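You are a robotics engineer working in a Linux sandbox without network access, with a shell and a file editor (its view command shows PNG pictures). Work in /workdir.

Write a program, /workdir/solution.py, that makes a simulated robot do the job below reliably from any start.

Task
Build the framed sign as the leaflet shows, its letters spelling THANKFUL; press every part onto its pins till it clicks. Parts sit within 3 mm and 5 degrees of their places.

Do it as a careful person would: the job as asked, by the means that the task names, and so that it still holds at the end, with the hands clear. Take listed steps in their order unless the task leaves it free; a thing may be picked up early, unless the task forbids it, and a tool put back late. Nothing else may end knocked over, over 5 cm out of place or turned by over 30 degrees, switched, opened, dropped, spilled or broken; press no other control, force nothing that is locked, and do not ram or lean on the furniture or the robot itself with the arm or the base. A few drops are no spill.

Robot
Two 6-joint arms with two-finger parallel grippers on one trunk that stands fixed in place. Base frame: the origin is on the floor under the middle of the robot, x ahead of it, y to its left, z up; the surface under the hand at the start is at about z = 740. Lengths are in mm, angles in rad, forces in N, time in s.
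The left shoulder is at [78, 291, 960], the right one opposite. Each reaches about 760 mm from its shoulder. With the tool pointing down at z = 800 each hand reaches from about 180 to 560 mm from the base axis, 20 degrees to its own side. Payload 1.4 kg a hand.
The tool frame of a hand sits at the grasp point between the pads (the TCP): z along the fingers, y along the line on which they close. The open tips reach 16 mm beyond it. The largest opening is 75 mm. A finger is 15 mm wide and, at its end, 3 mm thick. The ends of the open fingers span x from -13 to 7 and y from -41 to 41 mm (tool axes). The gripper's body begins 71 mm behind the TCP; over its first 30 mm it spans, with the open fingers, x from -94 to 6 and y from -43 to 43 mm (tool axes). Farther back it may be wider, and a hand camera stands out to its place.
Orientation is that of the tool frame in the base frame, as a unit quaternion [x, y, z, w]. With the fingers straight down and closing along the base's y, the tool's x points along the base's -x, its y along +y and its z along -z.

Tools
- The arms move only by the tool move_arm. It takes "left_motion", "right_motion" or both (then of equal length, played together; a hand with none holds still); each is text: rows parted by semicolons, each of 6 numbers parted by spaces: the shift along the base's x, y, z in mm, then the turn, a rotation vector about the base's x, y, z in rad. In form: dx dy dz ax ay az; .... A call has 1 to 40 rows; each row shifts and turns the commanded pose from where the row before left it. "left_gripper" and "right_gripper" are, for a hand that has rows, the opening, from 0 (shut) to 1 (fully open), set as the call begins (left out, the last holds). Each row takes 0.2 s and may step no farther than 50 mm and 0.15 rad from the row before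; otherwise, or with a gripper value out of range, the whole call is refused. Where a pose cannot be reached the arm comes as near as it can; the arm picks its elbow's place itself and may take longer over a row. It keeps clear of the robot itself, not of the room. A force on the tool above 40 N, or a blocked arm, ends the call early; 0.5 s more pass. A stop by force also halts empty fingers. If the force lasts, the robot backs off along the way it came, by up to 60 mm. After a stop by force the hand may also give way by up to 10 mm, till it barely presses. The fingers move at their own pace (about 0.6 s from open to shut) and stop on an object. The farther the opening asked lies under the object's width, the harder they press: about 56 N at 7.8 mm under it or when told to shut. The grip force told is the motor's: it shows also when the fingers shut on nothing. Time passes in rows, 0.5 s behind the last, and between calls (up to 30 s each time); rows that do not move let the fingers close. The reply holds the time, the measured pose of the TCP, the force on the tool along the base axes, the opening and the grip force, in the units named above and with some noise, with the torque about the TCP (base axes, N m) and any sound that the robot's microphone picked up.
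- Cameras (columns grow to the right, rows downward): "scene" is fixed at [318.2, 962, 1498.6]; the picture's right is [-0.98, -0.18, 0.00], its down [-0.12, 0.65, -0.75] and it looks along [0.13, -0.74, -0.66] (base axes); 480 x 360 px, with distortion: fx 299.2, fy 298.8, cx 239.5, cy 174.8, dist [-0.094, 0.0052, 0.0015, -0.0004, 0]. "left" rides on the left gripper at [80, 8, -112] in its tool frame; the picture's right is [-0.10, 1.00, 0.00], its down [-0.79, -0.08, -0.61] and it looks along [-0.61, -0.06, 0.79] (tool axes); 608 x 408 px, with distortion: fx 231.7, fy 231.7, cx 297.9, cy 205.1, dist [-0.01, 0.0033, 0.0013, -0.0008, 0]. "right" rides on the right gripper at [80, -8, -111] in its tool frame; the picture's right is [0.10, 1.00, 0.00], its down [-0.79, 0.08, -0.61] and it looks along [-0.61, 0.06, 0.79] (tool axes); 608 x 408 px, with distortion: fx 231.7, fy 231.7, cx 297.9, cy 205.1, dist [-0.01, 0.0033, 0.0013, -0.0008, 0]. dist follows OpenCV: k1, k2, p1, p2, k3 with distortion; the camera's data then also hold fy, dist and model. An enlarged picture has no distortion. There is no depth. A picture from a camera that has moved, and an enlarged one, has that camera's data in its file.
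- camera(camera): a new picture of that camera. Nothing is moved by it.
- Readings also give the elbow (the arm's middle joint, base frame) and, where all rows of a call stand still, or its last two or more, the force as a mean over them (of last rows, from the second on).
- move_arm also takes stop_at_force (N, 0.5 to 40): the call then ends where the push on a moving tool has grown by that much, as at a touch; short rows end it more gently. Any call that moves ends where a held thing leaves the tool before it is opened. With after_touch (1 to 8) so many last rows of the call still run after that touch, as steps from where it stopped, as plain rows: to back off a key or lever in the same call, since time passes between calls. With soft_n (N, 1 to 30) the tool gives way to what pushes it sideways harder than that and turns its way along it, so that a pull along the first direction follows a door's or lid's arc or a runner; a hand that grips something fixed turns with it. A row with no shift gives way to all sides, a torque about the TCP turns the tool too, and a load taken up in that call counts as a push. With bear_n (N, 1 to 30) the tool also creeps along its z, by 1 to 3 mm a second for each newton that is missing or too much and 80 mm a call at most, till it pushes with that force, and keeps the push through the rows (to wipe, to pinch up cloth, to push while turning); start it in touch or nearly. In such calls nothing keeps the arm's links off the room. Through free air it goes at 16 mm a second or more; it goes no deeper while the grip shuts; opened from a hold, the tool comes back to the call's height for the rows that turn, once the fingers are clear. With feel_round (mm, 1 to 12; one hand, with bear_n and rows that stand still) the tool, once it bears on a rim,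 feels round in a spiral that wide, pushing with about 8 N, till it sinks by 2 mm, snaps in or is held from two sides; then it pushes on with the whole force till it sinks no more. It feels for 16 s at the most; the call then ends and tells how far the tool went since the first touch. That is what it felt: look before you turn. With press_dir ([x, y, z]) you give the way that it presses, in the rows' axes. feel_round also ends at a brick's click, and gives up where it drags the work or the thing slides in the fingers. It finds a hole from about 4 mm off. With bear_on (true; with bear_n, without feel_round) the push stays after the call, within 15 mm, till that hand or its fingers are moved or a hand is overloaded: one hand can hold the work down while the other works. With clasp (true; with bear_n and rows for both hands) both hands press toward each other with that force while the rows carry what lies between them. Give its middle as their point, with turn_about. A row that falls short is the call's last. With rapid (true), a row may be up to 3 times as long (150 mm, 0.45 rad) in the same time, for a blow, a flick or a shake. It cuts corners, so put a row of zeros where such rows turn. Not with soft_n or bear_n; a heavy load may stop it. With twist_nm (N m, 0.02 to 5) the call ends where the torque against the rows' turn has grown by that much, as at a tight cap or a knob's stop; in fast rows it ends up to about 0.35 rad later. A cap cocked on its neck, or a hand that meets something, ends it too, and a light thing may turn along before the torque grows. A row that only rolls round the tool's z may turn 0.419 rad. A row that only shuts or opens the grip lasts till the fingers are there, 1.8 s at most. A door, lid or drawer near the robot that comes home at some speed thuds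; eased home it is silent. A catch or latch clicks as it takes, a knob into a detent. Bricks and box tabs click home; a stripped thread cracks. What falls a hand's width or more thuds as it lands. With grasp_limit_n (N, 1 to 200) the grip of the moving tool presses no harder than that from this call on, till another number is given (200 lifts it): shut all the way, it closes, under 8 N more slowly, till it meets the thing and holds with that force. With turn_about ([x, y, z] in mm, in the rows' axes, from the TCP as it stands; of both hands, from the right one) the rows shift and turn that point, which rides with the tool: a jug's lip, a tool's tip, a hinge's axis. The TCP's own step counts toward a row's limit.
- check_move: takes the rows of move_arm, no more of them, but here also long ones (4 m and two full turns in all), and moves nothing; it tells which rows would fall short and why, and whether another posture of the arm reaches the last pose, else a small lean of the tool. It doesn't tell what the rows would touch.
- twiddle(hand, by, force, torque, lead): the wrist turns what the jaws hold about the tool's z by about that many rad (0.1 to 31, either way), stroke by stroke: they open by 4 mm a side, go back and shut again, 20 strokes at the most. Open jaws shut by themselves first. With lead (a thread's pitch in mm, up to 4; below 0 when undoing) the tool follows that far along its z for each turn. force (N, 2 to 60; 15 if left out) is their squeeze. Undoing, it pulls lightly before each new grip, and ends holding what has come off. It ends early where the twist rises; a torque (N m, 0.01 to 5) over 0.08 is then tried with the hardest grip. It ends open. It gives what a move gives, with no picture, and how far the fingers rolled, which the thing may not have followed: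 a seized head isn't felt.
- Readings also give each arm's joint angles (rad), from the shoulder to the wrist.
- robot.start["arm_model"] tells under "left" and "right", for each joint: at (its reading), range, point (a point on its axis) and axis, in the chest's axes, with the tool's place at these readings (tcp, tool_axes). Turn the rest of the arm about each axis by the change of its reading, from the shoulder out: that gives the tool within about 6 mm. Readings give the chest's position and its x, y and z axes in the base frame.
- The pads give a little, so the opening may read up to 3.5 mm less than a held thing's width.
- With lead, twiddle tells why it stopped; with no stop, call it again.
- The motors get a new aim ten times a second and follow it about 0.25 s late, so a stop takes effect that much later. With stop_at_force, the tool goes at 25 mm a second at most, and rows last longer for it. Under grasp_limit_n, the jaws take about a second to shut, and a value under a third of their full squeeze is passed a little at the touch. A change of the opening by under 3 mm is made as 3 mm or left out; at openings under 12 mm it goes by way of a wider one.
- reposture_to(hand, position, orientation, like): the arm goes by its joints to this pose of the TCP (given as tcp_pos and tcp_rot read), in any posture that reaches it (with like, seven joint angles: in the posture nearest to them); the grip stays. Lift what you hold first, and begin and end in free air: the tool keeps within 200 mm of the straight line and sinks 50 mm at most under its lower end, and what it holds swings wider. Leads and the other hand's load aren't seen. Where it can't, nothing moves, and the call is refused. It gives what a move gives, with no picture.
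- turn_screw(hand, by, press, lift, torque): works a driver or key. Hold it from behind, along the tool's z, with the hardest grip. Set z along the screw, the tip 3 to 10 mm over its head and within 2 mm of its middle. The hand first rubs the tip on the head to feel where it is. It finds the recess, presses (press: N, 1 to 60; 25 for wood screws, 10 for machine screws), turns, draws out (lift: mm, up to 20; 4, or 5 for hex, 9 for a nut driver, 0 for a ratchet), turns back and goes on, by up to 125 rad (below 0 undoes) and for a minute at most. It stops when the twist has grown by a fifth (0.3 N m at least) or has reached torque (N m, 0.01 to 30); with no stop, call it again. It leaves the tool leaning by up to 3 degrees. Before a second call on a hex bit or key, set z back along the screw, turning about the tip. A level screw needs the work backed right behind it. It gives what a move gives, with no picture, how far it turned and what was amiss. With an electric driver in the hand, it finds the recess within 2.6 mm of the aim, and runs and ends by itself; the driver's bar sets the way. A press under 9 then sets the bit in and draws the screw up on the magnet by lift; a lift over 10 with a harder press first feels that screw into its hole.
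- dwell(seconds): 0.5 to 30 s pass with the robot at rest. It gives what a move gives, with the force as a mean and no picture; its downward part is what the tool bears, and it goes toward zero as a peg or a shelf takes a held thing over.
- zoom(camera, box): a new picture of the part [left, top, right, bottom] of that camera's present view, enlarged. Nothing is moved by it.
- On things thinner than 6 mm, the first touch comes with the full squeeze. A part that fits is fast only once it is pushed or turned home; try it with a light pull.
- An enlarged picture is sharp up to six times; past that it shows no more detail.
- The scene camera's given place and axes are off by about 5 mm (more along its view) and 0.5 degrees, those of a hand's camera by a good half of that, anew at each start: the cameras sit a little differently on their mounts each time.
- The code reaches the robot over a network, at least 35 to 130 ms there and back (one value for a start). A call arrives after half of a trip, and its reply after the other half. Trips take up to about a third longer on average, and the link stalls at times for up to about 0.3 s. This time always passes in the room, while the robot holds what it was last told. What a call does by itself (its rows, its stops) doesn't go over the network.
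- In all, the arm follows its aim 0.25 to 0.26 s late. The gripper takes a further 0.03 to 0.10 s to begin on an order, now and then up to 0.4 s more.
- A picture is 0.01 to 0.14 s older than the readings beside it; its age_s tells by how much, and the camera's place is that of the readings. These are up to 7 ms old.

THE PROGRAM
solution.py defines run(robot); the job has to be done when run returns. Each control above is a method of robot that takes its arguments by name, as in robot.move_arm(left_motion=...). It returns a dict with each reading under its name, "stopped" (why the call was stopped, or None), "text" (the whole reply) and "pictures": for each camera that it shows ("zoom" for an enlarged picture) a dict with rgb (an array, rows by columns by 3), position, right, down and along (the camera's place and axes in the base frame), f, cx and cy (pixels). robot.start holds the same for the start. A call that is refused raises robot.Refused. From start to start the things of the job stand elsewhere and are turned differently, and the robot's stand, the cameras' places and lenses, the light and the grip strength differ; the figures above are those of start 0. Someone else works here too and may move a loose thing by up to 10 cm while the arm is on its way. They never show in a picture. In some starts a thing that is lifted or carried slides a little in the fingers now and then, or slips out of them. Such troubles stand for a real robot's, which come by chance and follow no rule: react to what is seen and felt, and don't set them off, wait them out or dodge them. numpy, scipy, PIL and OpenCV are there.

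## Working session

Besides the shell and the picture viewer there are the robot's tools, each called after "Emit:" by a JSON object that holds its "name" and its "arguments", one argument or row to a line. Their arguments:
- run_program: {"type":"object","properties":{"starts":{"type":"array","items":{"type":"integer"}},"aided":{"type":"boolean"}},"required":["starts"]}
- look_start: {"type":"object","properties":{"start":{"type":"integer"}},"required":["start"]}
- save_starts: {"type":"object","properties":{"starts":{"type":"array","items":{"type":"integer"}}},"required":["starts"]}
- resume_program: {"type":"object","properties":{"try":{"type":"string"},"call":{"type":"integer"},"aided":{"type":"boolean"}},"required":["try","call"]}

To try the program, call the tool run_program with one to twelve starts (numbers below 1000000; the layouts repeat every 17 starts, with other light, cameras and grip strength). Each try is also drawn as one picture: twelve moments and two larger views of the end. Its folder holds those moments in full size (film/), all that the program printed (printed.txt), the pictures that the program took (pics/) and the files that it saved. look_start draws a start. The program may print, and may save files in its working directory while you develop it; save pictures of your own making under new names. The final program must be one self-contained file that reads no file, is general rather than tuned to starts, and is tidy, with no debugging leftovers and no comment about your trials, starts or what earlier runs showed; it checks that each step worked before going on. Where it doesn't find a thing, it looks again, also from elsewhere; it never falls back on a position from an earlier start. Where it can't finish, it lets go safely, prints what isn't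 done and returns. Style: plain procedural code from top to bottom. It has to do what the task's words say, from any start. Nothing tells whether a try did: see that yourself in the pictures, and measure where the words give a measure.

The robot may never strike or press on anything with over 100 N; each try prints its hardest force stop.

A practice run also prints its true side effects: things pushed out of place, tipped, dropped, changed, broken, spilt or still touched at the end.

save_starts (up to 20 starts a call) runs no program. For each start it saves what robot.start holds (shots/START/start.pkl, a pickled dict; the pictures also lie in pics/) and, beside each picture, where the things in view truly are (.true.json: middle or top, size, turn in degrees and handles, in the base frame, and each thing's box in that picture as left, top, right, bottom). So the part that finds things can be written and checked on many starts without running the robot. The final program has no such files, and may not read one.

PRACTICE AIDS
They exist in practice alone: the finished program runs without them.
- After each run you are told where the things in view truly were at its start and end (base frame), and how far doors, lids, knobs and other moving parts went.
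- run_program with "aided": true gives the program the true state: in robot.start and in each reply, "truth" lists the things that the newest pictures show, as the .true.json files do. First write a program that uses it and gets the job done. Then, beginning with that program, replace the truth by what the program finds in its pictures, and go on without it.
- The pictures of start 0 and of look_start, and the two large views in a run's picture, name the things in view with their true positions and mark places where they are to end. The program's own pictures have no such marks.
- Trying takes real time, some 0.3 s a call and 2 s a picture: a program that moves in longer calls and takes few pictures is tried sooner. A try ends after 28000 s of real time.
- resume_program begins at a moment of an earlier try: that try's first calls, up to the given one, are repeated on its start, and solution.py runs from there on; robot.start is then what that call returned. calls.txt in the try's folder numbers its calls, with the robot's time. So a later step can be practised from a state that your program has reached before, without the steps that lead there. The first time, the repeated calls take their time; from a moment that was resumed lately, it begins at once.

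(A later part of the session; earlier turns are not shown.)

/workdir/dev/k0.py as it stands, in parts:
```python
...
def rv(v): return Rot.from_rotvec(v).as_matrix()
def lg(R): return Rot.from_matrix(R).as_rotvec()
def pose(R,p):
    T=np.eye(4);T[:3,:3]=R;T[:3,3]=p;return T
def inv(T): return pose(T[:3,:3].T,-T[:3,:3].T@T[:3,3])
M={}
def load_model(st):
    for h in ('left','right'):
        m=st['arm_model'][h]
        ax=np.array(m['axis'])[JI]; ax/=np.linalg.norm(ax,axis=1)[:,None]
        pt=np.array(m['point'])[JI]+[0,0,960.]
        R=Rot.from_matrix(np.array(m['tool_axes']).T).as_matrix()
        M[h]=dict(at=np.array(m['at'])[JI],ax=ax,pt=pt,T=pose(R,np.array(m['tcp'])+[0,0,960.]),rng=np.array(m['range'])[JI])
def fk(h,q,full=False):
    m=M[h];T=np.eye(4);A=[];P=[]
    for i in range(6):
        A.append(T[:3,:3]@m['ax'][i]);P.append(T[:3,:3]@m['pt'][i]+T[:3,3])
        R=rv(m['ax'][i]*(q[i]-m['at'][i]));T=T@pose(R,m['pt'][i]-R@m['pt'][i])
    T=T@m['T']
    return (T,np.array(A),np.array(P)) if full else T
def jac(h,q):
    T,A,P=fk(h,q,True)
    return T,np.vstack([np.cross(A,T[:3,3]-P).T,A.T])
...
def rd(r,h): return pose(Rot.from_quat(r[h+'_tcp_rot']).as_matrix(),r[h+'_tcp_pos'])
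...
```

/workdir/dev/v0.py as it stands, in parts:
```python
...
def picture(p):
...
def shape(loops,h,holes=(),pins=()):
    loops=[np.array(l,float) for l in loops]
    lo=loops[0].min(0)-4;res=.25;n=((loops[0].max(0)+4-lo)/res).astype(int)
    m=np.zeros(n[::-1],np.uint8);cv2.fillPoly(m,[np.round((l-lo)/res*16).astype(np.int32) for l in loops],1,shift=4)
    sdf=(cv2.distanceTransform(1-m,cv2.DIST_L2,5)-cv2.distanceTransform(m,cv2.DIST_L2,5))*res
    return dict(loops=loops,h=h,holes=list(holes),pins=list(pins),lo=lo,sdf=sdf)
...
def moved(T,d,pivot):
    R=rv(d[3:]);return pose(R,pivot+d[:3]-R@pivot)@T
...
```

View /workdir/tmp/x.png

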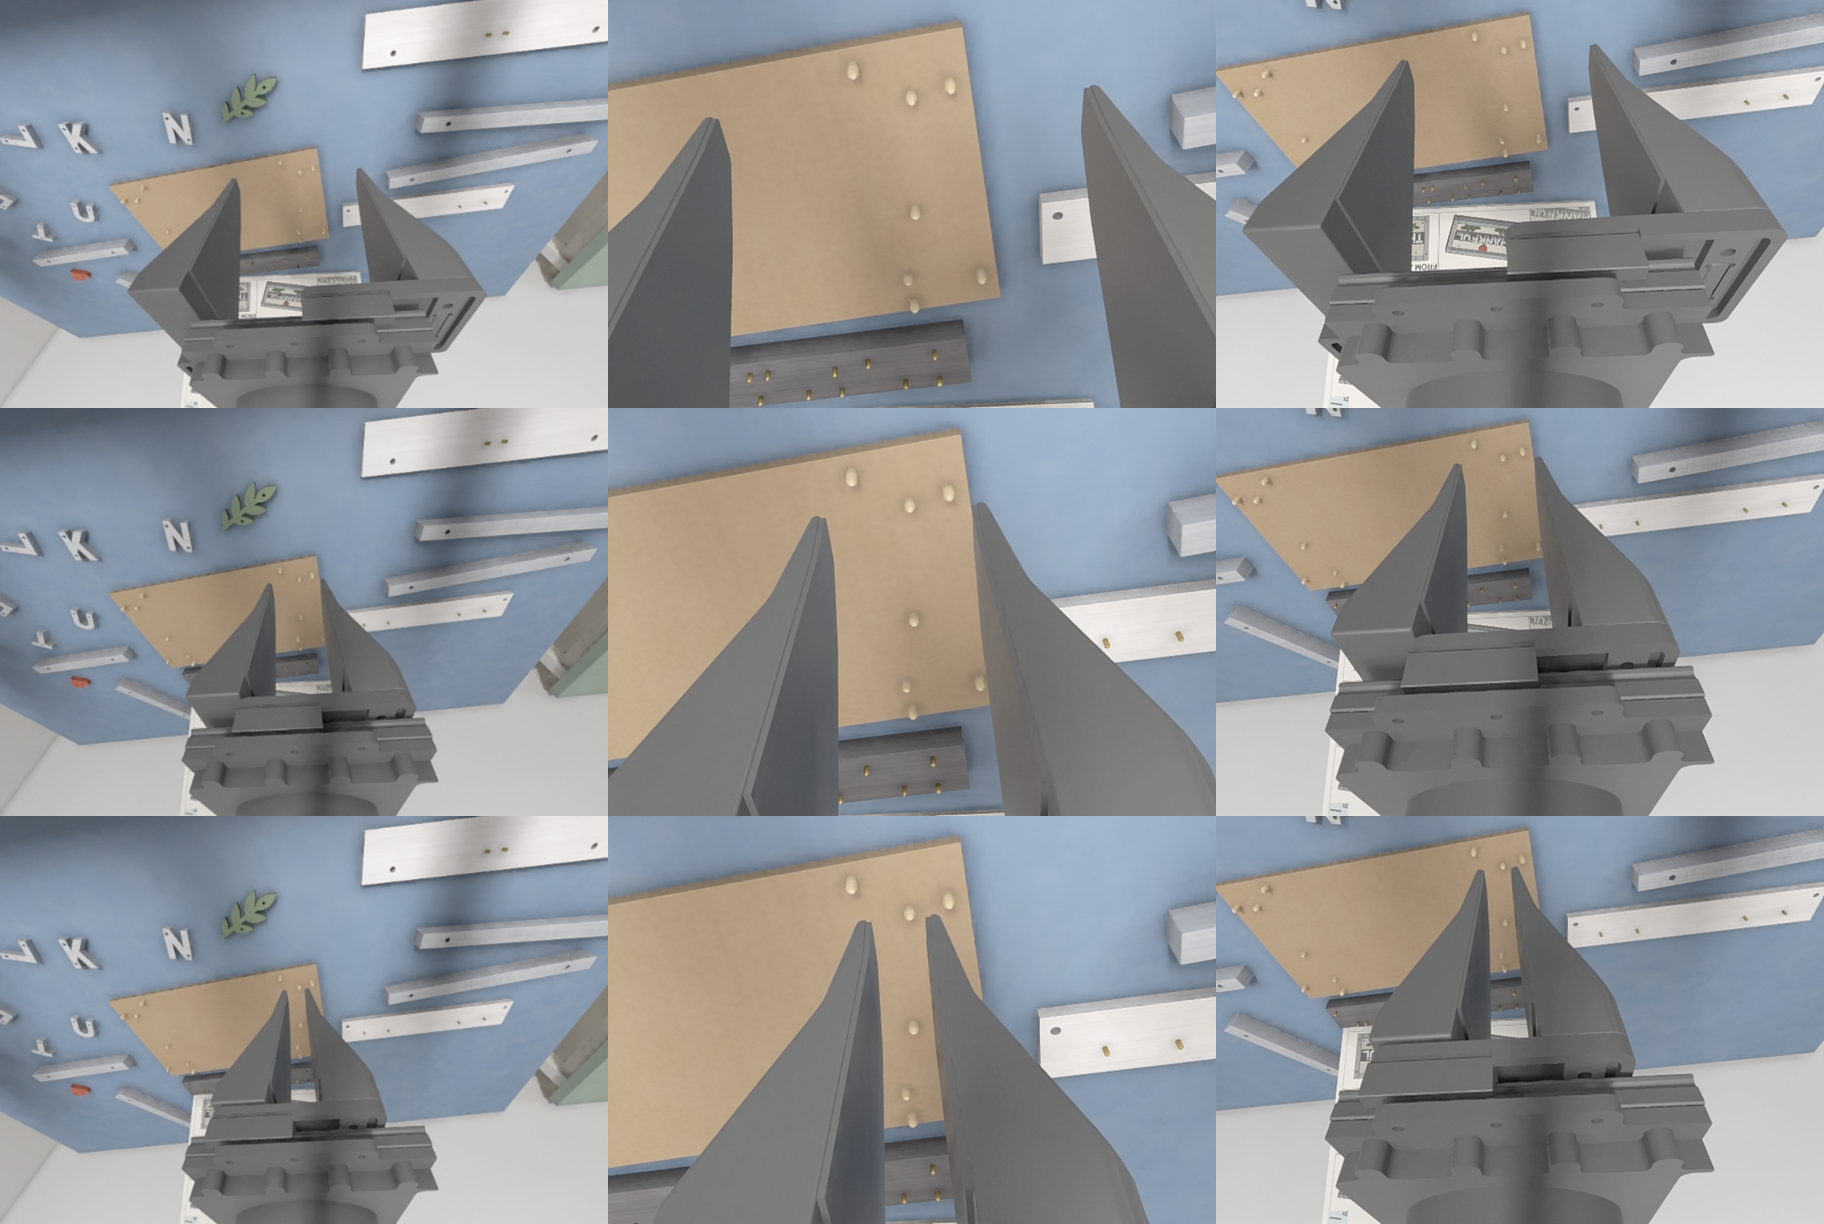

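```bash
cd /workdir; cat > tmp/a10.py <<'E'
import sys; sys.path.insert(0,'dev')
from k0 import *; from m0 import *; from mont import mont
L=pickle.load(open('runs/009_start4/log.pkl','rb'))
I=[137,145,149];G=[75,30,11]
def tri(pts,z,side):
    A=np.zeros((3,3));b=np.zeros(3);R=[]
    for r,(i,g,uv) in enumerate(zip(I,G,pts)):
        p=picture(L[i+z][2]['pictures']['zoom']);T=inv(rd(L[i-1][2],'left'))@p['T'];H,W=p['img'].shape[:2]
        u=(uv[0]-608*z+.5)*W/608-.5;v=(uv[1]-408*r+.5)*H/408-.5
        d=T[:3,:3]@np.r_[(np.array([u,v])-p['c'])/p['f'],1];d/=np.linalg.norm(d);o=T[:3,3]-[0,side*g/2,0]
        P=np.eye(3)-np.outer(d,d);A+=P;b+=P@o;R.append((P,o))
    x=np.linalg.solve(A,b);return x.round(1),[np.linalg.norm(P@(x-o)).round(2) for P,o in R]
print('tip',tri([(712,118),(819,517),(865,921)],1,-1))
print('tipin',tri([(718,120),(825,518),(871,923)],1,-1))
print('back',tri([(731,162),(835,563),(881,966)],1,-1))
print('outer bend',tri([(655,207),(769,603),(822,1006)],1,-1))
print('base',tri([(1244,232),(1333,634),(1371,1040)],2,-1))
print('padbase',tri([(1336,199),(1420,601),(1457,1006)],2,-1))
print('R tip',tri([(1093,86),(981,504),(934,915)],1,1))
print('R tipin',tri([(1085,88),(974,505),(927,917)],1,1))
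print('R bend',tri([(1160,157),(1030,580),(975,993)],1,1))
print('R base',tri([(1787,235),(1677,653),(1634,1065)],2,1))
print(inv(rd(L[136][2],'left'))@picture(L[137][2]['pictures']['left'])['T'])
E
python tmp/a10.py
```

```text
tip (array([ 8.4, -2.3, 15.1]), [np.float64(0.08), np.float64(0.02), np.float64(0.07)])
tipin (array([ 8. , -1.1, 14.9]), [np.float64(0.15), np.float64(0.15), np.float64(0.0)])
back (array([-1.2, -0.1, 12.3]), [np.float64(0.05), np.float64(0.22), np.float64(0.17)])
outer bend (array([  2.6, -10.3,  -6. ]), [np.float64(0.55), np.float64(0.38), np.float64(0.42)])
base (array([  8.3, -25.1, -62.7]), [np.float64(0.22), np.float64(0.14), np.float64(0.1)])
padbase (array([  8.2,  -5.1, -54.2]), [np.float64(0.28), np.float64(0.09), np.float64(0.23)])
R tip (array([ 9. ,  1. , 14.1]), [np.float64(0.01), np.float64(0.1), np.float64(0.09)])
R tipin (array([ 8.4, -0.4, 14.6]), [np.float64(0.05), np.float64(0.06), np.float64(0.04)])
R bend (array([  7.7,   7.3, -11.3]), [np.float64(0.62), np.float64(0.24), np.float64(0.39)])
R base (array([  7.2,  23.5, -70.8]), [np.float64(0.73), np.float64(0.29), np.float64(0.62)])
[[  -0.096   -0.788   -0.608   80.188]
 [   0.995   -0.074   -0.061    7.943]
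 [   0.003   -0.611    0.792 -110.975]
 [   0.       0.       0.       1.   ]]
```

```bash
cd /workdir; cat > tmp/a11.py <<'E'
import sys; sys.path.insert(0,'dev')
from k0 import *; from m0 import *
V,objs=pickle.load(open('tmp/V2.pkl','rb'))
L=pickle.load(open('runs/009_start4/log.pkl','rb'));load_model(L[0][2])
np.set_printoptions(precision=2)
for h in ('left','right'):
    D=[]
    for v in V:
        if v['hand']!=h or v['obj']=='heart':continue
        p=v['pics'][0];E=p['T']@inv(p['read']);T=v['tool'];Tt=E@T
        e=np.r_[Tt[:3,3]-T[:3,3],lg(E[:3,:3])];F,J=jac(h,v['q'])
        dq=np.linalg.solve(J,e);D.append((v['q'],e,J,T))
        print(h,v['q'],e[:3].round(1),np.degrees(e[3:]).round(1),'dq',np.degrees(dq).round(1), 'fk',(F[:3,3]-T[:3,3]).round(1))
    w=np.array([1,1,1,200,200,200])
    def basis(q,J,T,mode):
        R=T[:3,:3];cam=np.block([[R,np.zeros((3,3))],[np.zeros((3,3)),R]])*[3,3,3,.005,.005,.005]
        out=[cam,J*.04]
        if mode>=1: out+= [J*q*.03]
        if mode>=2: out+= [J*np.sin(q)*.03,J*np.cos(q)*.03,J*np.sin(2*q)*.02,J*np.cos(2*q)*.02]
        if mode>=3: out+= [J*(J[2]/300)*.03]
        if mode>=4:
            p=T[:3,3]-[60,300 if h=='left' else -300,740];S=np.array([[0,p[2],-p[1]],[-p[2],0,p[0]],[p[1],-p[0],0]])
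            out+=[np.block([[np.eye(3)*3,S*.01],[np.zeros((3,3)),np.eye(3)*.01]])]
        return np.hstack(out)*w[:,None]
    for mode in range(5):
        A=np.vstack([basis(q,J,T,mode) for q,e,J,T in D]);b=np.concatenate([e*w for q,e,J,T in D])
        x=np.linalg.solve(A.T@A+.25*np.eye(A.shape[1]),A.T@b);r=(b-A@x).reshape(-1,6)
        print(mode,np.sqrt((r**2).mean(0)),x[6:12]*2.3)
E
python tmp/a11.py
```

```text
left [ 0.44  1.22  0.37  1.38  1.   -1.26] [ 0.6 -6.3 -1.8] [ 1.1 -2.7 -2.1] dq [ 1.2 -3.   6.1 -4.2  2.  -1.5] fk [ 0.2 -0.   0.8]
left [ 0.65  0.96  0.74  1.    1.56 -0.01] [ 3.2 -1.3 -2.6] [ 2.1 -2.  -1.9] dq [ 0.7  0.7 -0.7 -0.3  2.1 -2.3] fk [-0.4 -0.7 -0.2]
left [0.87 1.2  0.39 1.36 2.14 1.25] [ 0.9  0.8 -1.5] [ 2.5 -1.1 -1.9] dq [ 0.6  1.  -1.2  0.2  2.2 -2.1] fk [ 0.2 -0.   0.4]
left [-0.18 -0.03  2.29  0.89  1.58 -1.03] [ 3.8 -1.3  0.2] [ 0.9 -1.3 -2.7] dq [ 1.2 -1.   0.8 -1.3  0.6 -1.5] fk [-0.1  0.1 -0.2]
left [-0.24  0.    2.26  0.89  1.57 -0.01] [ 2.2  2.4 -0.5] [ 1.  -1.2 -2.7] dq [ 0.6 -0.8  0.6 -1.3  0.7 -2.2] fk [-0.1  0.2 -0.2]
left [-0.31 -0.03  2.29  0.88  1.57  1.03] [-2.   2.6 -0.4] [ 1.1 -0.9 -2.7] dq [ 0.1 -1.   0.8 -1.   0.8 -2.6] fk [ 0.1  0.  -0.2]
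left [-0.02  1.14  0.49  1.51  1.57 -1.07] [ 3.  -1.5 -1.1] [ 0.8 -1.  -2.4] dq [ 0.5 -2.5  5.2 -3.7  0.8 -1.8] fk [ 0.2 -0.2  0. ]
left [-0.05  1.04  0.63  1.33  1.57 -0.01] [ 1.6 -0.2 -1.3] [ 1.4 -0.7 -2.6] dq [ 0.6 -1.2  2.5 -2.1  1.1 -2.1] fk [-0.4 -0.2  0.3]
left [-0.08  1.13  0.5   1.5   1.57  1.06] [-2.   0.7 -2.1] [ 1.2 -0.7 -2.7] dq [ 0.4 -2.9  5.9 -3.8  1.2 -2.3] fk [0.1 0.1 0.3]
left [0.52 1.25 0.27 1.03 1.57 0.  ] [ 3.3 -3.9  0.1] [ 2.5 -1.6 -1.6] dq [  0.9  34.1 -69.5  35.2   2.   -2.3] fk [-0.   0.5 -0.5]
left [-0.34  0.44  1.7   1.    1.58 -1.05] [ 3.2  0.1 -0.7] [ 0.6 -0.8 -2.5] dq [ 0.5 -0.5  0.9 -1.3  0.3 -2. ] fk [ 0.2 -0.1  0.5]
left [-0.39  0.47  1.64  1.02  1.57 -0.01] [ 1.4  2.3 -0.9] [ 0.8 -0.7 -2.8] dq [ 0.3 -0.4  0.6 -1.2  0.5 -2.5] fk [-0.1 -0.  -0.2]
left [-0.43  0.45  1.69  1.01  1.57  1.04] [-2.7  2.  -1.5] [ 0.9 -0.6 -2.7] dq [-0.  -0.7  1.2 -1.4  0.6 -2.8] fk [ 0.  -0.2  0.2]
left [-0.2   0.67  1.33  1.14  1.57 -1.06] [ 3.2 -0.5 -0.5] [ 0.7 -0.9 -2.4] dq [ 0.5 -0.7  1.3 -1.6  0.5 -1.9] fk [ 0.1 -0.3  0.1]
left [-0.24  0.71  1.27  1.16  1.57 -0.01] [ 1.9  1.1 -1. ] [ 1.  -0.8 -2.7] dq [ 0.5 -0.5  1.  -1.5  0.7 -2.3] fk [-0.5  0.1 -0.1]
left [-0.28  0.66  1.35  1.13  1.57  1.05] [-2.1  1.5 -1.6] [ 1.  -0.5 -2.7] dq [ 0.2 -0.7  1.3 -1.4  0.9 -2.5] fk [-0.2  0.  -0. ]
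left [ 0.9   0.55  1.79  0.8   1.57 -1.28] [ 2.5 -5.7 -2.2] [ 0.8 -2.  -2.4] dq [ 1.2  0.7 -0.2 -1.1  2.  -1.2] fk [ 0.1 -0.1 -0.2]
left [ 0.79  0.66  1.61  0.87  1.57 -0.  ] [ 4.3 -3.2 -4. ] [ 1.  -2.2 -2.8] dq [ 1.1  0.7 -0.4 -1.2  2.2 -1.7] fk [ 0.5 -0.5  0.6]
left [0.68 0.56 1.79 0.8  1.57 1.28] [ 1.5  0.9 -3.8] [ 1.4 -2.  -2.8] dq [ 0.9  0.2  0.2 -1.   2.3 -1.9] fk [ 0.6 -0.6  0.2]
0 [1.04 1.14 1.39 2.01 1.98 0.55] [ 0.57 -0.13 -0.12 -0.16  1.08 -2.16]
1 [0.77 1.06 1.31 2.04 1.52 0.49] [ 0.57 -1.08 -0.07  0.13  1.61 -2.16]
2 [0.77 0.95 1.01 1.85 1.45 0.51] [ 0.49 -1.7  -1.01 -1.24  0.92 -2.48]
3 [0.69 0.89 0.92 1.87 1.42 0.5 ] [ 0.49 -0.89 -2.68 -0.71  0.89 -2.47]
4 [0.33 0.67 0.2  0.18 0.24 0.37] [ 0.2   1.02 -1.45 -0.38  0.49 -2.18]
right [-0.17  0.86  1.01  1.12  1.57 -0.  ] [-4.6  6.4  6.5] [ 1.3  5.  -5.2] dq [  0.3   4.9 -10.2  10.4   0.4   5.5] fk [-0.2 -0.5  0.1]
right [-0.02  0.97  0.81  0.75  1.57  0.  ] [-10.2   1.1  -6.3] [ 2.9  5.4 -4.8] dq [-0.2  4.4 -9.  10.   0.3  5.3] fk [-0.   0.2 -0.1]
right [-0.38  0.87  1.25  1.03  1.57  1.3 ] [4.6 7.9 5.6] [ 1.6  4.7 -5.3] dq [ 1.1  4.1 -8.7  9.6  0.2  6.4] fk [-0.   0.1 -0. ]
right [-0.29  0.9   1.11  0.98  1.57  0.  ] [-3.7  7.5  6.6] [ 2.1  4.7 -5.7] dq [ 0.3  4.2 -9.1 10.   0.3  6. ] fk [ 0.1 -0.4  0.5]
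right [-0.2   0.86  1.25  1.02  1.57 -1.3 ] [-3.5  0.3  7.2] [ 0.8  4.8 -5.6] dq [ -0.1   4.7 -10.   10.2   0.2   5.5] fk [ 0.  -0.4  0.1]
right [-0.98  0.83  1.31  1.    1.57  1.3 ] [ 6.4 -5.7  3.1] [ 4.5  3.5 -5.7] dq [  0.3   6.4 -12.1  11.4   0.4   5.9] fk [0.4 0.3 0.1]
right [-0.89  0.98  1.04  1.13  1.57  0.  ] [ 9.5 18.7  7.1] [ 4.4  3.2 -5.7] dq [ 1.6  4.  -8.3  9.7 -0.3  7.4] fk [ 0.2 -0.1 -0.4]
right [-0.8   0.83  1.32  1.    1.57 -1.3 ] [ 3.3 15.5  4.7] [ 3.9  3.6 -5.7] dq [ 1.5  3.9 -7.9  9.4 -0.2  7.2] fk [-0.   0.3 -0. ]
right [-0.5   0.27  2.22  0.66  1.57  1.25] [6.9 8.1 7.1] [ 2.2  4.4 -5.6] dq [ 1.9  2.6 -5.2  7.6  0.1  7.5] fk [-0.4 -0.3 -0.2]
right [-0.36  0.37  2.08  0.69  1.57  0.01] [ 1.6  7.3 10.6] [ 1.5  4.5 -5.6] dq [ 0.7  2.5 -5.7  8.   0.2  6.3] fk [ 0.1 -0.2  0.1]
right [-0.21  0.27  2.22  0.65  1.57 -1.25] [-2.4  0.5  8.1] [ 0.7  4.6 -5.5] dq [-0.1  2.8 -5.8  7.6  0.2  5.3] fk [-0.2 -0.4 -0.2]
right [0.58 0.54 1.81 0.79 1.57 1.28] [  4.8 -13.    5.7] [-3.7  3.5 -5.4] dq [-1.7  1.9 -4.6  7.6  1.3  3.7] fk [-0.2 -0.1  0. ]
right [0.69 0.65 1.62 0.87 1.57 0.  ] [  2.5 -17.4   9.1] [-4.1  3.  -5.4] dq [-2.2  1.8 -4.4  7.5  1.3  3.3] fk [ 0.2 -0.3 -0. ]
right [ 0.81  0.55  1.81  0.79  1.57 -1.29] [ 3.8 -7.5  7.4] [-5.   1.8 -5.6] dq [-0.5  3.5 -7.   8.4  2.1  5.1] fk [-0.2  0.1  0.2]
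right [0.15 0.29 2.19 0.67 1.57 1.24] [ 2.9 -3.5  7.4] [-1.4  4.5 -5.2] dq [-0.6  2.3 -5.2  7.5  0.7  4.6] fk [-0.3  0.3 -0.1]
right [ 0.29  0.39  2.05  0.7   1.57 -0.  ] [-0.9 -8.5 10.5] [-2.2  4.2 -5.5] dq [-1.7  2.  -5.   7.6  0.9  3.8] fk [-0.3 -0.6 -0.1]
right [ 0.43  0.29  2.19  0.66  1.57 -1.26] [ -0.1 -16.4   8. ] [-2.8  3.9 -5.5] dq [-2.7  2.2 -4.9  7.4  0.9  2.8] fk [ 0.1 -0.  -0.3]
right [-0.49  0.56  1.78  0.8   1.57  1.28] [7.  9.6 6.6] [ 2.1  4.4 -5.3] dq [ 1.7  2.8 -6.   8.1  0.3  7. ] fk [ 0.3  0.1 -0.5]
right [-0.38  0.67  1.6   0.87  1.57  0.  ] [ 1.5  8.2 10. ] [ 1.6  4.5 -5.6] dq [ 0.6  3.  -6.8  8.6  0.2  6.2] fk [-0.1 -0.1 -0.1]
right [-0.27  0.56  1.78  0.81  1.57 -1.29] [-2.3  1.9  8. ] [ 1.1  4.7 -5.5] dq [ 0.1  3.3 -7.2  8.7  0.2  5.6] fk [0.1 0.2 0.3]
right [-0.14  0.67  1.59  0.88  1.57  1.28] [3.2 1.3 7.1] [ 0.2  4.7 -5.5] dq [ 0.3  3.1 -7.   8.6  0.5  5.8] fk [-0.2  0.2  0.1]
right [-0.04  0.79  1.38  0.97  1.57 -0.01] [-1.5 -0.  10.3] [-0.3  4.7 -5.5] dq [-0.4  3.5 -7.9  9.1  0.5  5.2] fk [ 0.2  0.3 -0.2]
right [ 0.06  0.68  1.59  0.88  1.57 -1.3 ] [-3.1 -7.1  8. ] [-0.9  4.8 -5.6] dq [-0.9  3.6 -7.8  9.1  0.6  4.7] fk [-0.2  0.2 -0.1]
right [-0.17  0.18  2.33  0.63  1.57  1.23] [4.  3.  7.1] [ 0.3  4.8 -5.2] dq [ 0.8  2.7 -5.2  7.2  0.5  6.1] fk [ 0.   0.2 -0.3]
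right [-0.01  0.29  2.19  0.66  1.57  0.  ] [-0.3 -0.9 11. ] [-0.5  4.5 -5.5] dq [-0.7  2.3 -5.4  7.6  0.5  4.8] fk [-0.1  0.3 -0.2]
right [ 0.15  0.18  2.33  0.63  1.57 -1.24] [-2.4 -9.   8.2] [-1.2  4.5 -5.5] dq [-1.9  2.7 -5.3  7.3  0.5  3.7] fk [0.  0.2 0.1]
right [-0.78  0.79  1.39  0.96  1.57  1.29] [10.9 14.1  4.3] [ 3.8  3.6 -5.3] dq [ 2.1  3.2 -6.5  8.5 -0.1  7.4] fk [-0.1 -0.4  0.1]
right [-0.69  0.93  1.13  1.08  1.57  0.  ] [ 5.7 14.8  8.2] [ 3.4  3.9 -5.7] dq [ 1.2  4.2 -8.9  9.8 -0.2  6.9] fk [ 0.4  0.4 -0.2]
right [-0.59  0.79  1.39  0.97  1.57 -1.31] [ 0.3 10.6  5.6] [ 2.9  4.3 -5.6] dq [ 1.   4.1 -8.5  9.6 -0.   6.6] fk [ 0.  -0.1  0.1]
0 [5.44 7.9  1.36 2.09 1.04 0.5 ] [ 0.44  2.91 -6.23  7.88  0.63  5.85]
1 [2.31 5.11 1.42 1.73 1.58 3.24] [-0.12  1.56 -9.8   9.4   2.38  5.68]
2 [1.76 3.95 1.01 1.51 1.41 3.55] [-1.68  3.85 -0.92  1.17  0.75 10.07]
3 [1.58 4.   0.98 1.49 1.16 3.54] [-1.67  4.15 -3.04  2.17  0.72 10.05]
4 [1.16 3.42 0.34 0.4  0.66 1.18] [-2.04  0.43 -0.51  2.85  0.5   6.45]
```

```bash
cd /workdir; cat > tmp/a12.py <<'E'
import sys; sys.path.insert(0,'dev')
from k0 import *; from m0 import *
from scipy.optimize import least_squares
V,objs=pickle.load(open('tmp/V2.pkl','rb'))
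L=pickle.load(open('runs/009_start4/log.pkl','rb'));load_model(L[0][2])
np.set_printoptions(precision=2)
def ex(v):return pose(rv(v[3:]),v[:3])
for h in ('left','right'):
    D=[]
    for v in V:
        if v['hand']!=h or v['obj']=='heart':continue
        p=v['pics'][0];E=p['T']@inv(p['read']);T=v['tool'];D.append((v['q'],T,E@T))
    B=np.array([60,300 if h=='left' else -300,900])
    def res(x,mode,full=False):
        out=[]
        for q,T,Tt in D:
            F0,J=jac(h,q);dq=x[:6]*.06
            if mode&2:dq=dq+x[18:24]*.02*J[2]/300
            if mode&4:dq=dq+x[24:30]*.02*np.sin(q)+x[30:36]*.02*np.cos(q)
            F=fk(h,q+dq)@inv(F0)@T@ex(x[6:12]*[3,3,3,.005,.005,.005])
            if mode&1:F=moved(F,x[12:18]*[8,8,8,.02,.02,.02],B)
            out.append(np.r_[Tt[:3,3]-F[:3,3],lg(Tt[:3,:3]@F[:3,:3].T)*200])
        return np.array(out) if full else np.r_[np.ravel(out),x*.3]
    for mode in (0,1,2,3,7):
        x=least_squares(res,np.zeros(36),args=(mode,),max_nfev=8).x;r=res(x,mode,True)
        print(h,mode,np.sqrt((r**2).mean(0)),'dq',np.degrees(x[:6]*.06),'cam',x[6:9]*3,'base',x[12:15]*8,np.degrees(x[15:18]*.02),'sag',np.degrees(x[18:24]*.02))
    print(r.T.round(1))
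E
python tmp/a12.py
```

```text
left 0 [1.06 1.14 1.4  2.   2.   0.55] dq [ 0.57 -0.13 -0.11 -0.17  1.06 -2.2 ] cam [-1.13  0.33  3.03] base [0. 0. 0.] [0. 0. 0.] sag [0. 0. 0. 0. 0. 0.]
left 1 [0.32 0.8  0.44 0.49 0.87 0.49] dq [ 0.21  1.76 -0.53 -0.59  0.95 -2.4 ] cam [-1.9   0.55  2.75] base [-2.85 -2.71  1.34] [ 0.05 -1.5  -0.02] sag [0. 0. 0. 0. 0. 0.]
left 2 [0.77 1.03 1.33 2.04 1.5  0.56] dq [ 0.57 -1.65  0.17  0.04  1.06 -2.19] cam [-1.22  0.34  5.81] base [0. 0. 0.] [ 0. -0. -0.] sag [ 0.   -0.75  0.22 -0.22 -0.72 -0.09]
left 3 [0.36 0.76 0.43 0.15 0.29 0.5 ] dq [ 0.25  1.07 -0.19 -0.53  1.05 -2.36] cam [-1.53  0.56  5.21] base [-2.51 -2.76  2.86] [-0.07 -1.53 -0.03] sag [-0.   -0.36  0.27 -1.16 -1.06  0.03]
left 7 [0.34 0.68 0.3  0.16 0.24 0.36] dq [ 0.25  1.02 -1.03 -1.26  1.22 -2.25] cam [-1.41  0.58  5.2 ] base [-2.12 -2.6   3.99] [-0.04 -1.5  -0.03] sag [ 0.    0.98 -2.01  0.28 -1.15  0.05]
[[-0.2  0.6 -0.6  0.2  0.1 -0.1  0.3 -0.2 -0.1  0.5  0.1  0.2 -0.2  0.   0.4  0.   0.  -0.6 -0.4]
 [ 0.1  1.6  0.1 -1.1 -0.4  0.2  1.1 -0.7 -0.2 -1.1  0.3 -0.1  0.4  0.8 -0.5  0.2  0.  -0.8 -0. ]
 [ 0.1 -0.5  0.2 -0.3 -0.4  0.1 -0.3 -0.4 -0.1  0.4  0.1  0.5  0.2  0.2  0.5  0.1  0.1 -0.4  0. ]
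 [ 0.  -0.1 -0.1  0.2 -0.   0.1 -0.2  0.1  0.1  0.  -0.2 -0.3 -0.1 -0.1 -0.1  0.   0.1 -0.1  0.4]
 [-0.3  0.2 -0.3 -0.  -0.2 -0.  -0.1  0.2  0.   0.5  0.4  0.3 -0.1 -0.  -0.1  0.2 -0.1 -0.4 -0.3]
 [-0.7  0.4  0.6 -0.6 -0.2 -0.1  0.6 -0.2  0.   0.2  0.1 -0.4 -0.1  0.6 -0.2 -0.   0.4 -0.2 -0.2]]
right 0 [5.52 7.91 1.64 2.18 1.06 0.55] dq [ 0.31  3.16 -5.88  7.21  0.36  5.9 ] cam [ 2.02 -1.74 -2.6 ] base [0. 0. 0.] [0. 0. 0.] sag [0. 0. 0. 0. 0. 0.]
right 1 [1.16 4.45 0.44 0.44 0.83 0.54] dq [ 0.19  1.48 -1.03  5.42  0.48  5.65] cam [  1.51  -1.   -16.19] base [ 17.35  -3.38 -12.01] [ 0.12 -1.04  0.02] sag [0. 0. 0. 0. 0. 0.]
right 2 [4.94 7.96 2.11 2.06 1.19 0.54] dq [ 0.31  2.96 -3.5   7.76  0.36  5.94] cam [ 2.64 -1.84 -2.75] base [-0.  0.  0.] [ 0. -0. -0.] sag [ 0.   -0.43  4.2  -4.44 -0.76 -0.04]
right 3 [1.19 4.39 0.42 0.43 0.69 0.53] dq [ 0.17 -0.12  0.03  6.22  0.44  5.61] cam [  2.28  -1.06 -13.75] base [ 17.54  -3.32 -13.58] [ 0.07 -1.04  0.02] sag [-0.   -0.98  2.11 -1.92 -2.56  0.03]
right 7 [1.18 4.35 0.32 0.4  0.63 0.39] dq [-0.22 -2.76  1.03  6.36  0.44  5.65] cam [  2.09  -1.1  -11.45] base [ 17.7   -3.68 -13.68] [ 0.11 -1.14 -0.02] sag [ 0.   -1.56  2.45 -1.48 -1.9  -0.06]
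[[  0.3  -0.   -0.2  -1.1  -0.6  -4.6   2.3   0.4   0.6   0.4  -0.2  -0.3   1.2  -0.8  -0.2   0.4   0.5   0.1  -0.2  -1.1  -0.9   0.1  -0.8   0.5   1.2   0.4   1.8   1.3  -0.4]
 [  1.4  -1.2   2.6  -0.1  -1.4 -16.1   3.3   3.4   2.4   0.6  -0.5  -3.2  -3.8  11.6  -0.1  -2.6  -3.7   4.    0.7  -0.5  -0.2  -1.6  -2.7   1.7  -1.   -2.1   5.1   1.9   1.9]
 [ -0.    0.4  -0.7   0.2  -0.2   0.    0.5   0.3   0.2   0.6   0.1  -0.2  -0.3  -0.1   0.1   0.1  -0.5   0.    0.2   0.2   0.   -0.2  -0.4  -0.2   0.6  -0.4  -0.3   0.2  -0.2]
 [  0.1  -0.1   0.4   0.2   0.2  -0.   -0.1  -0.    0.3  -0.    0.    0.1   0.2  -1.7   0.6   0.4   0.4  -0.2  -0.3   0.    0.1   0.1   0.1   0.2   0.2   0.5   0.2   0.   -0. ]
 [  0.2   0.1   0.1   0.2  -0.2   2.   -0.3   0.4   0.2  -0.2  -0.4   0.6   0.1  -2.    0.2  -0.2   0.3  -0.1  -0.7  -0.   -0.2  -0.5   0.3   0.4  -0.7   0.2  -0.3  -0.6   0.5]
 [  0.9   0.3   0.2  -0.5  -0.3  -0.3  -0.3  -0.1  -0.8  -0.4   0.1   0.    0.6   0.5   0.5  -0.    0.2   0.4  -0.3  -0.1  -0.5  -0.3  -0.2   0.4  -0.3   0.    0.6  -0.3  -0.1]]
```

```bash
cd /workdir; sed -i 's/x=least_squares(res,np.zeros(36),args=(mode,),max_nfev=8).x/x=least_squares(res,np.zeros(36),args=(mode,),max_nfev=25,loss="cauchy").x/; s/for mode in (0,1,2,3,7)/for mode in (1,3)/' tmp/a12.py; python tmp/a12.py | tail -9; python - <<'E'
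import pickle,numpy as np
V,objs=pickle.load(open('tmp/V2.pkl','rb'));V0,o0=pickle.load(open('tmp/V.pkl','rb'))
for (k,T),(k0,T0) in zip(objs,o0):print(k,(T[:2,3]-T0[:2,3]).round(1),np.degrees(np.arctan2(T[1,0],T[0,0])-np.arctan2(T0[1,0],T0[0,0])).round(1))
print([(v['obj'][:3],(v['pics'][0]['T'][:3,3]-w['pics'][0]['T'][:3,3]).round(1).tolist()) for v,w in zip(V,V0) if v['hand']=='right'])
E
```

```text
 [-0.2  0.2  0.5 -0.  -0.2 -0.2  1.1 -0.3 -0.1 -0.1  0.6 -0.4 -0.2  1.1 -0.2 -0.2  0.9 -0.4 -0.4]]
right 1 [1.64 4.85 0.4  0.38 0.87 0.53] dq [0.1  1.08 0.16 4.82 0.49 5.64] cam [  2.59  -1.29 -17.28] base [ 21.37  -3.25 -12.03] [ 0.12 -1.19  0.01] sag [0. 0. 0. 0. 0. 0.]
right 3 [1.55 5.06 0.53 0.36 0.62 0.53] dq [ 0.12  0.68 -0.58  4.84  0.45  5.64] cam [  2.87  -1.35 -12.  ] base [22.   -3.57 -7.72] [ 0.1  -1.16  0.01] sag [-0.   -0.08 -1.34 -0.02 -1.02  0.02]
[[ -0.5  -0.2  -0.4  -0.9  -0.1  -7.8  -0.4  -0.1  -0.1   0.2   0.1   0.5   0.1  -2.4   0.2  -0.2  -0.5   0.6   0.4   0.4   0.3   0.2   0.2   0.1   0.6  -0.3   0.3  -0.1   0.2]
 [  2.1   0.5   0.7  -0.2  -0.1 -21.5   0.6   0.7  -0.5  -0.3   0.3  -0.4  -0.2  16.4   0.3  -0.6  -0.2   0.7  -0.4  -0.2  -1.1  -0.5  -0.2   0.4  -0.2   0.2   0.4  -0.2   0.3]
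 [  0.1   2.3  -0.8   0.3  -0.2  -0.1  -0.1   0.2   0.3   0.4   0.3   0.1  -0.5   0.2   0.3  -0.1  -0.2   0.1  -0.    0.4   0.2  -0.6  -0.2  -0.2   0.4  -0.2  -0.4  -0.3  -0.2]
 [  0.    0.    0.1   0.1   0.1  -0.4   0.1  -0.3   0.2   0.   -0.    0.1   0.   -1.6   0.5   0.1   0.4  -0.5  -0.3  -0.1  -0.1  -0.1  -0.    0.    0.1   0.4  -0.1   0.1  -0.3]
 [  0.2  -0.4  -0.1   0.2  -0.5   2.1   0.1   0.3   0.3   0.3  -0.4   0.3   0.3  -2.2   0.1   0.2   0.2  -0.1  -0.3  -0.2  -0.5  -0.2   0.    0.4  -0.2   0.   -0.3  -0.2   0.3]
 [  1.    0.5   0.6  -0.5  -0.3  -0.7  -1.   -0.7  -0.5  -0.4   0.1   0.4   0.4   0.1   1.1   0.1   0.2   0.7  -0.3  -0.1   0.1  -0.1  -0.1   0.9  -0.1   0.1   0.5  -0.7  -0.5]]
board [-0.6  0.4] -0.1
two [-0.2  0.4] 0.3
four [-0.   0.5] 0.6
word [-0.1  0.2] -0.0
long [-0.5  0.2] 0.5
long [-0.4  0.5] -0.3
short [0.4 0.2] 0.3
short [0.7 0. ] 0.5
T [0.  0.5] -0.4
H [-0.7  1. ] -0.4
A [0.2 0.2] -0.5
N [0.2 0.1] 0.4
K [0.1 0.7] 0.2
F [ 0.  -0.1] -0.0
U [-0.   0.6] -0.2
L [-0.3  0.4] 0.2
[('sho', [-0.9, 1.6, -1.3]), ('sho', [1.0, -3.8, -2.5]), ('t-s', [-0.3, -0.4, -0.0]), ('t-s', [-1.6, 2.1, -1.0]), ('t-s', [0.7, -0.1, -0.3]), ('h-s', [0.0, -14.2, 2.8]), ('h-s', [-0.4, 1.4, 1.2]), ('h-s', [0.1, 0.7, -0.9]), ('a-s', [0.2, 0.4, 0.3]), ('a-s', [0.3, -0.6, 0.4]), ('a-s', [0.5, -0.5, -0.2]), ('n-s', [1.1, 0.3, -0.3]), ('n-s', [1.2, -0.6, 0.4]), ('n-s', [-2.4, 1.2, -0.4]), ('k-s', [0.6, 0.7, 0.7]), ('k-s', [-0.5, -0.8, -0.1]), ('k-s', [-1.7, 0.7, 0.1]), ('f-s', [0.8, 1.7, -0.6]), ('f-s', [-0.0, 0.1, -0.5]), ('f-s', [0.3, -0.3, -0.5]), ('u-s', [-0.1, 0.2, -0.0]), ('u-s', [0.4, -0.6, 1.3]), ('u-s', [-0.3, -0.8, -0.4]), ('l-s', [0.4, 0.7, 0.2]), ('l-s', [0.5, -0.1, 0.1]), ('l-s', [0.7, -0.5, -0.2]), ('hea', [1.8, -4.1, -9.0]), ('spr', [4.7, 3.4, 1.3]), ('spr', [-1.0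, 1.6, -1.1]), ('spr', [-0.9, 0.7, -0.6])]
```

```bash
cd /workdir; python - <<'E'
import sys; sys.path.insert(0,'dev')
from k0 import *
for s in (0,3,9):
    st=pickle.load(open(f'shots/{s}/start.pkl','rb'));load_model(st)
    if s==0: print(st.keys()); print(st['arm_model']['left'])
    for h in M:
        T,A,P=fk(h,np.array([0,0,np.pi/2,0,np.pi/2,0]),True);print(s,h,st['chest position'] if 'chest position' in st else '',st[h+'_tcp_pos']);
        if s<4 and h=='left' or s==9 and h=='right':print(np.c_[A,P,M[h]['rng']]);print(T)
E
```

```text
dict_keys(['stopped', 'text', 't', 'left_tcp_pos', 'left_tcp_rot', 'left_force', 'left_torque', 'left_finger_gap', 'left_finger_force', 'left_joint angles', 'left_elbow', 'right_tcp_pos', 'right_tcp_rot', 'right_force', 'right_torque', 'right_finger_gap', 'right_finger_force', 'right_joint angles', 'right_elbow', 'chest position', 'chest axes', 'pictures', 'arm_model'])
{'at': [0.47316, 0.1576, 0.0, 1.59506, 1.38823, 1.56573, 0.46757], 'range': [[-2.58309, 3.01942], [-1.53589, 2.05949], [0.0, 0.0], [0.03491, 3.05433], [-1.53589, 1.53589], [0.03491, 3.10669], [-2.05949, 2.05949]], 'point': [[60.0, 300.0, -40.9], [77.8, 290.9, 0.0], [77.8, 290.9, 0.0], [114.7, 272.0, 260.7], [338.8, 157.3, 275.4], [374.0, 139.3, 201.5], [338.8, 157.1, 166.1]], 'axis': [[0.0, 0.0, -1.0], [0.4556, 0.8902, 0.0], [0.0, 0.0, 0.0], [0.4556, 0.8902, 0.0], [0.4556, 0.8902, 0.0], [0.8902, -0.4556, 0.0007], [0.0017, 0.0049, 1.0]], 'slides': [False, False, False, False, False, False, False], 'tcp': [294.6, 156.7, 35.2], 'tool_axes': [[-1.0, 0.0055, 0.0017], [0.0054, 1.0, -0.0049], [-0.0017, -0.0049, -1.0]]}
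0 left [-0.2, 0.1, 960.0] [294.8, 156.6, 995.3]
[[   0.       0.      -1.      60.     300.     919.1     -2.583    3.019]
 [  -0.       1.       0.      79.991  300.011  960.      -1.536    2.059]
 [  -0.       1.      -0.      80.02   299.998 1223.976    0.035    3.054]
 [  -0.       1.      -0.     324.957  300.022 1283.965   -1.536    1.536]
 [   0.       0.       1.     398.885  300.044 1323.449    0.035    3.107]
 [  -1.      -0.      -0.     434.257  300.036 1283.98    -2.059    2.059]]
[[   0.      -0.       1.     565.234]
 [  -0.       1.       0.     300.044]
 [  -1.      -0.       0.    1240.004]
 [   0.       0.       0.       1.   ]]
0 right [-0.2, 0.1, 960.0] [267.8, -453.3, 956.7]
3 left [-0.2, 0.0, 959.9] [299.3, 147.5, 1003.0]
[[   0.       0.      -1.      60.     300.     919.1     -2.583    3.019]
 [  -0.       1.       0.      79.953  299.991  960.      -1.536    2.059]
 [  -0.       1.       0.      80.063  299.956 1223.97     0.035    3.054]
 [  -0.       1.       0.     325.     299.93  1284.019   -1.536    1.536]
 [  -0.      -0.       1.     399.001  300.001 1323.504    0.035    3.107]
 [  -1.      -0.      -0.     434.303  299.956 1284.054   -2.059    2.059]]
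[[   0.      -0.       1.     565.272]
 [   0.       1.       0.     299.977]
 [  -1.       0.       0.    1240.05 ]
 [   0.       0.       0.       1.   ]]
3 right [-0.2, 0.0, 959.9] [270.1, -447.0, 1004.5]
9 left [0.0, -0.1, 959.9] [317.0, 107.6, 957.1]
9 right [0.0, -0.1, 959.9] [253.4, -465.9, 1007.2]
[[   0.       0.       1.      60.    -300.     919.1     -2.583    3.019]
 [   0.       1.       0.      80.055 -299.993  960.      -1.536    2.059]
 [   0.       1.       0.      80.024 -299.915 1223.994    0.035    3.054]
 [   0.       1.      -0.     324.985 -299.937 1284.03    -1.536    1.536]
 [   0.      -0.      -1.     399.044 -300.012 1323.54     0.035    3.107]
 [   1.      -0.       0.     434.287 -299.974 1284.098   -2.059    2.059]]
[[   0.       0.       1.     565.294]
 [  -0.       1.      -0.    -299.997]
 [  -1.      -0.       0.    1240.101]
 [   0.       0.       0.       1.   ]]
```

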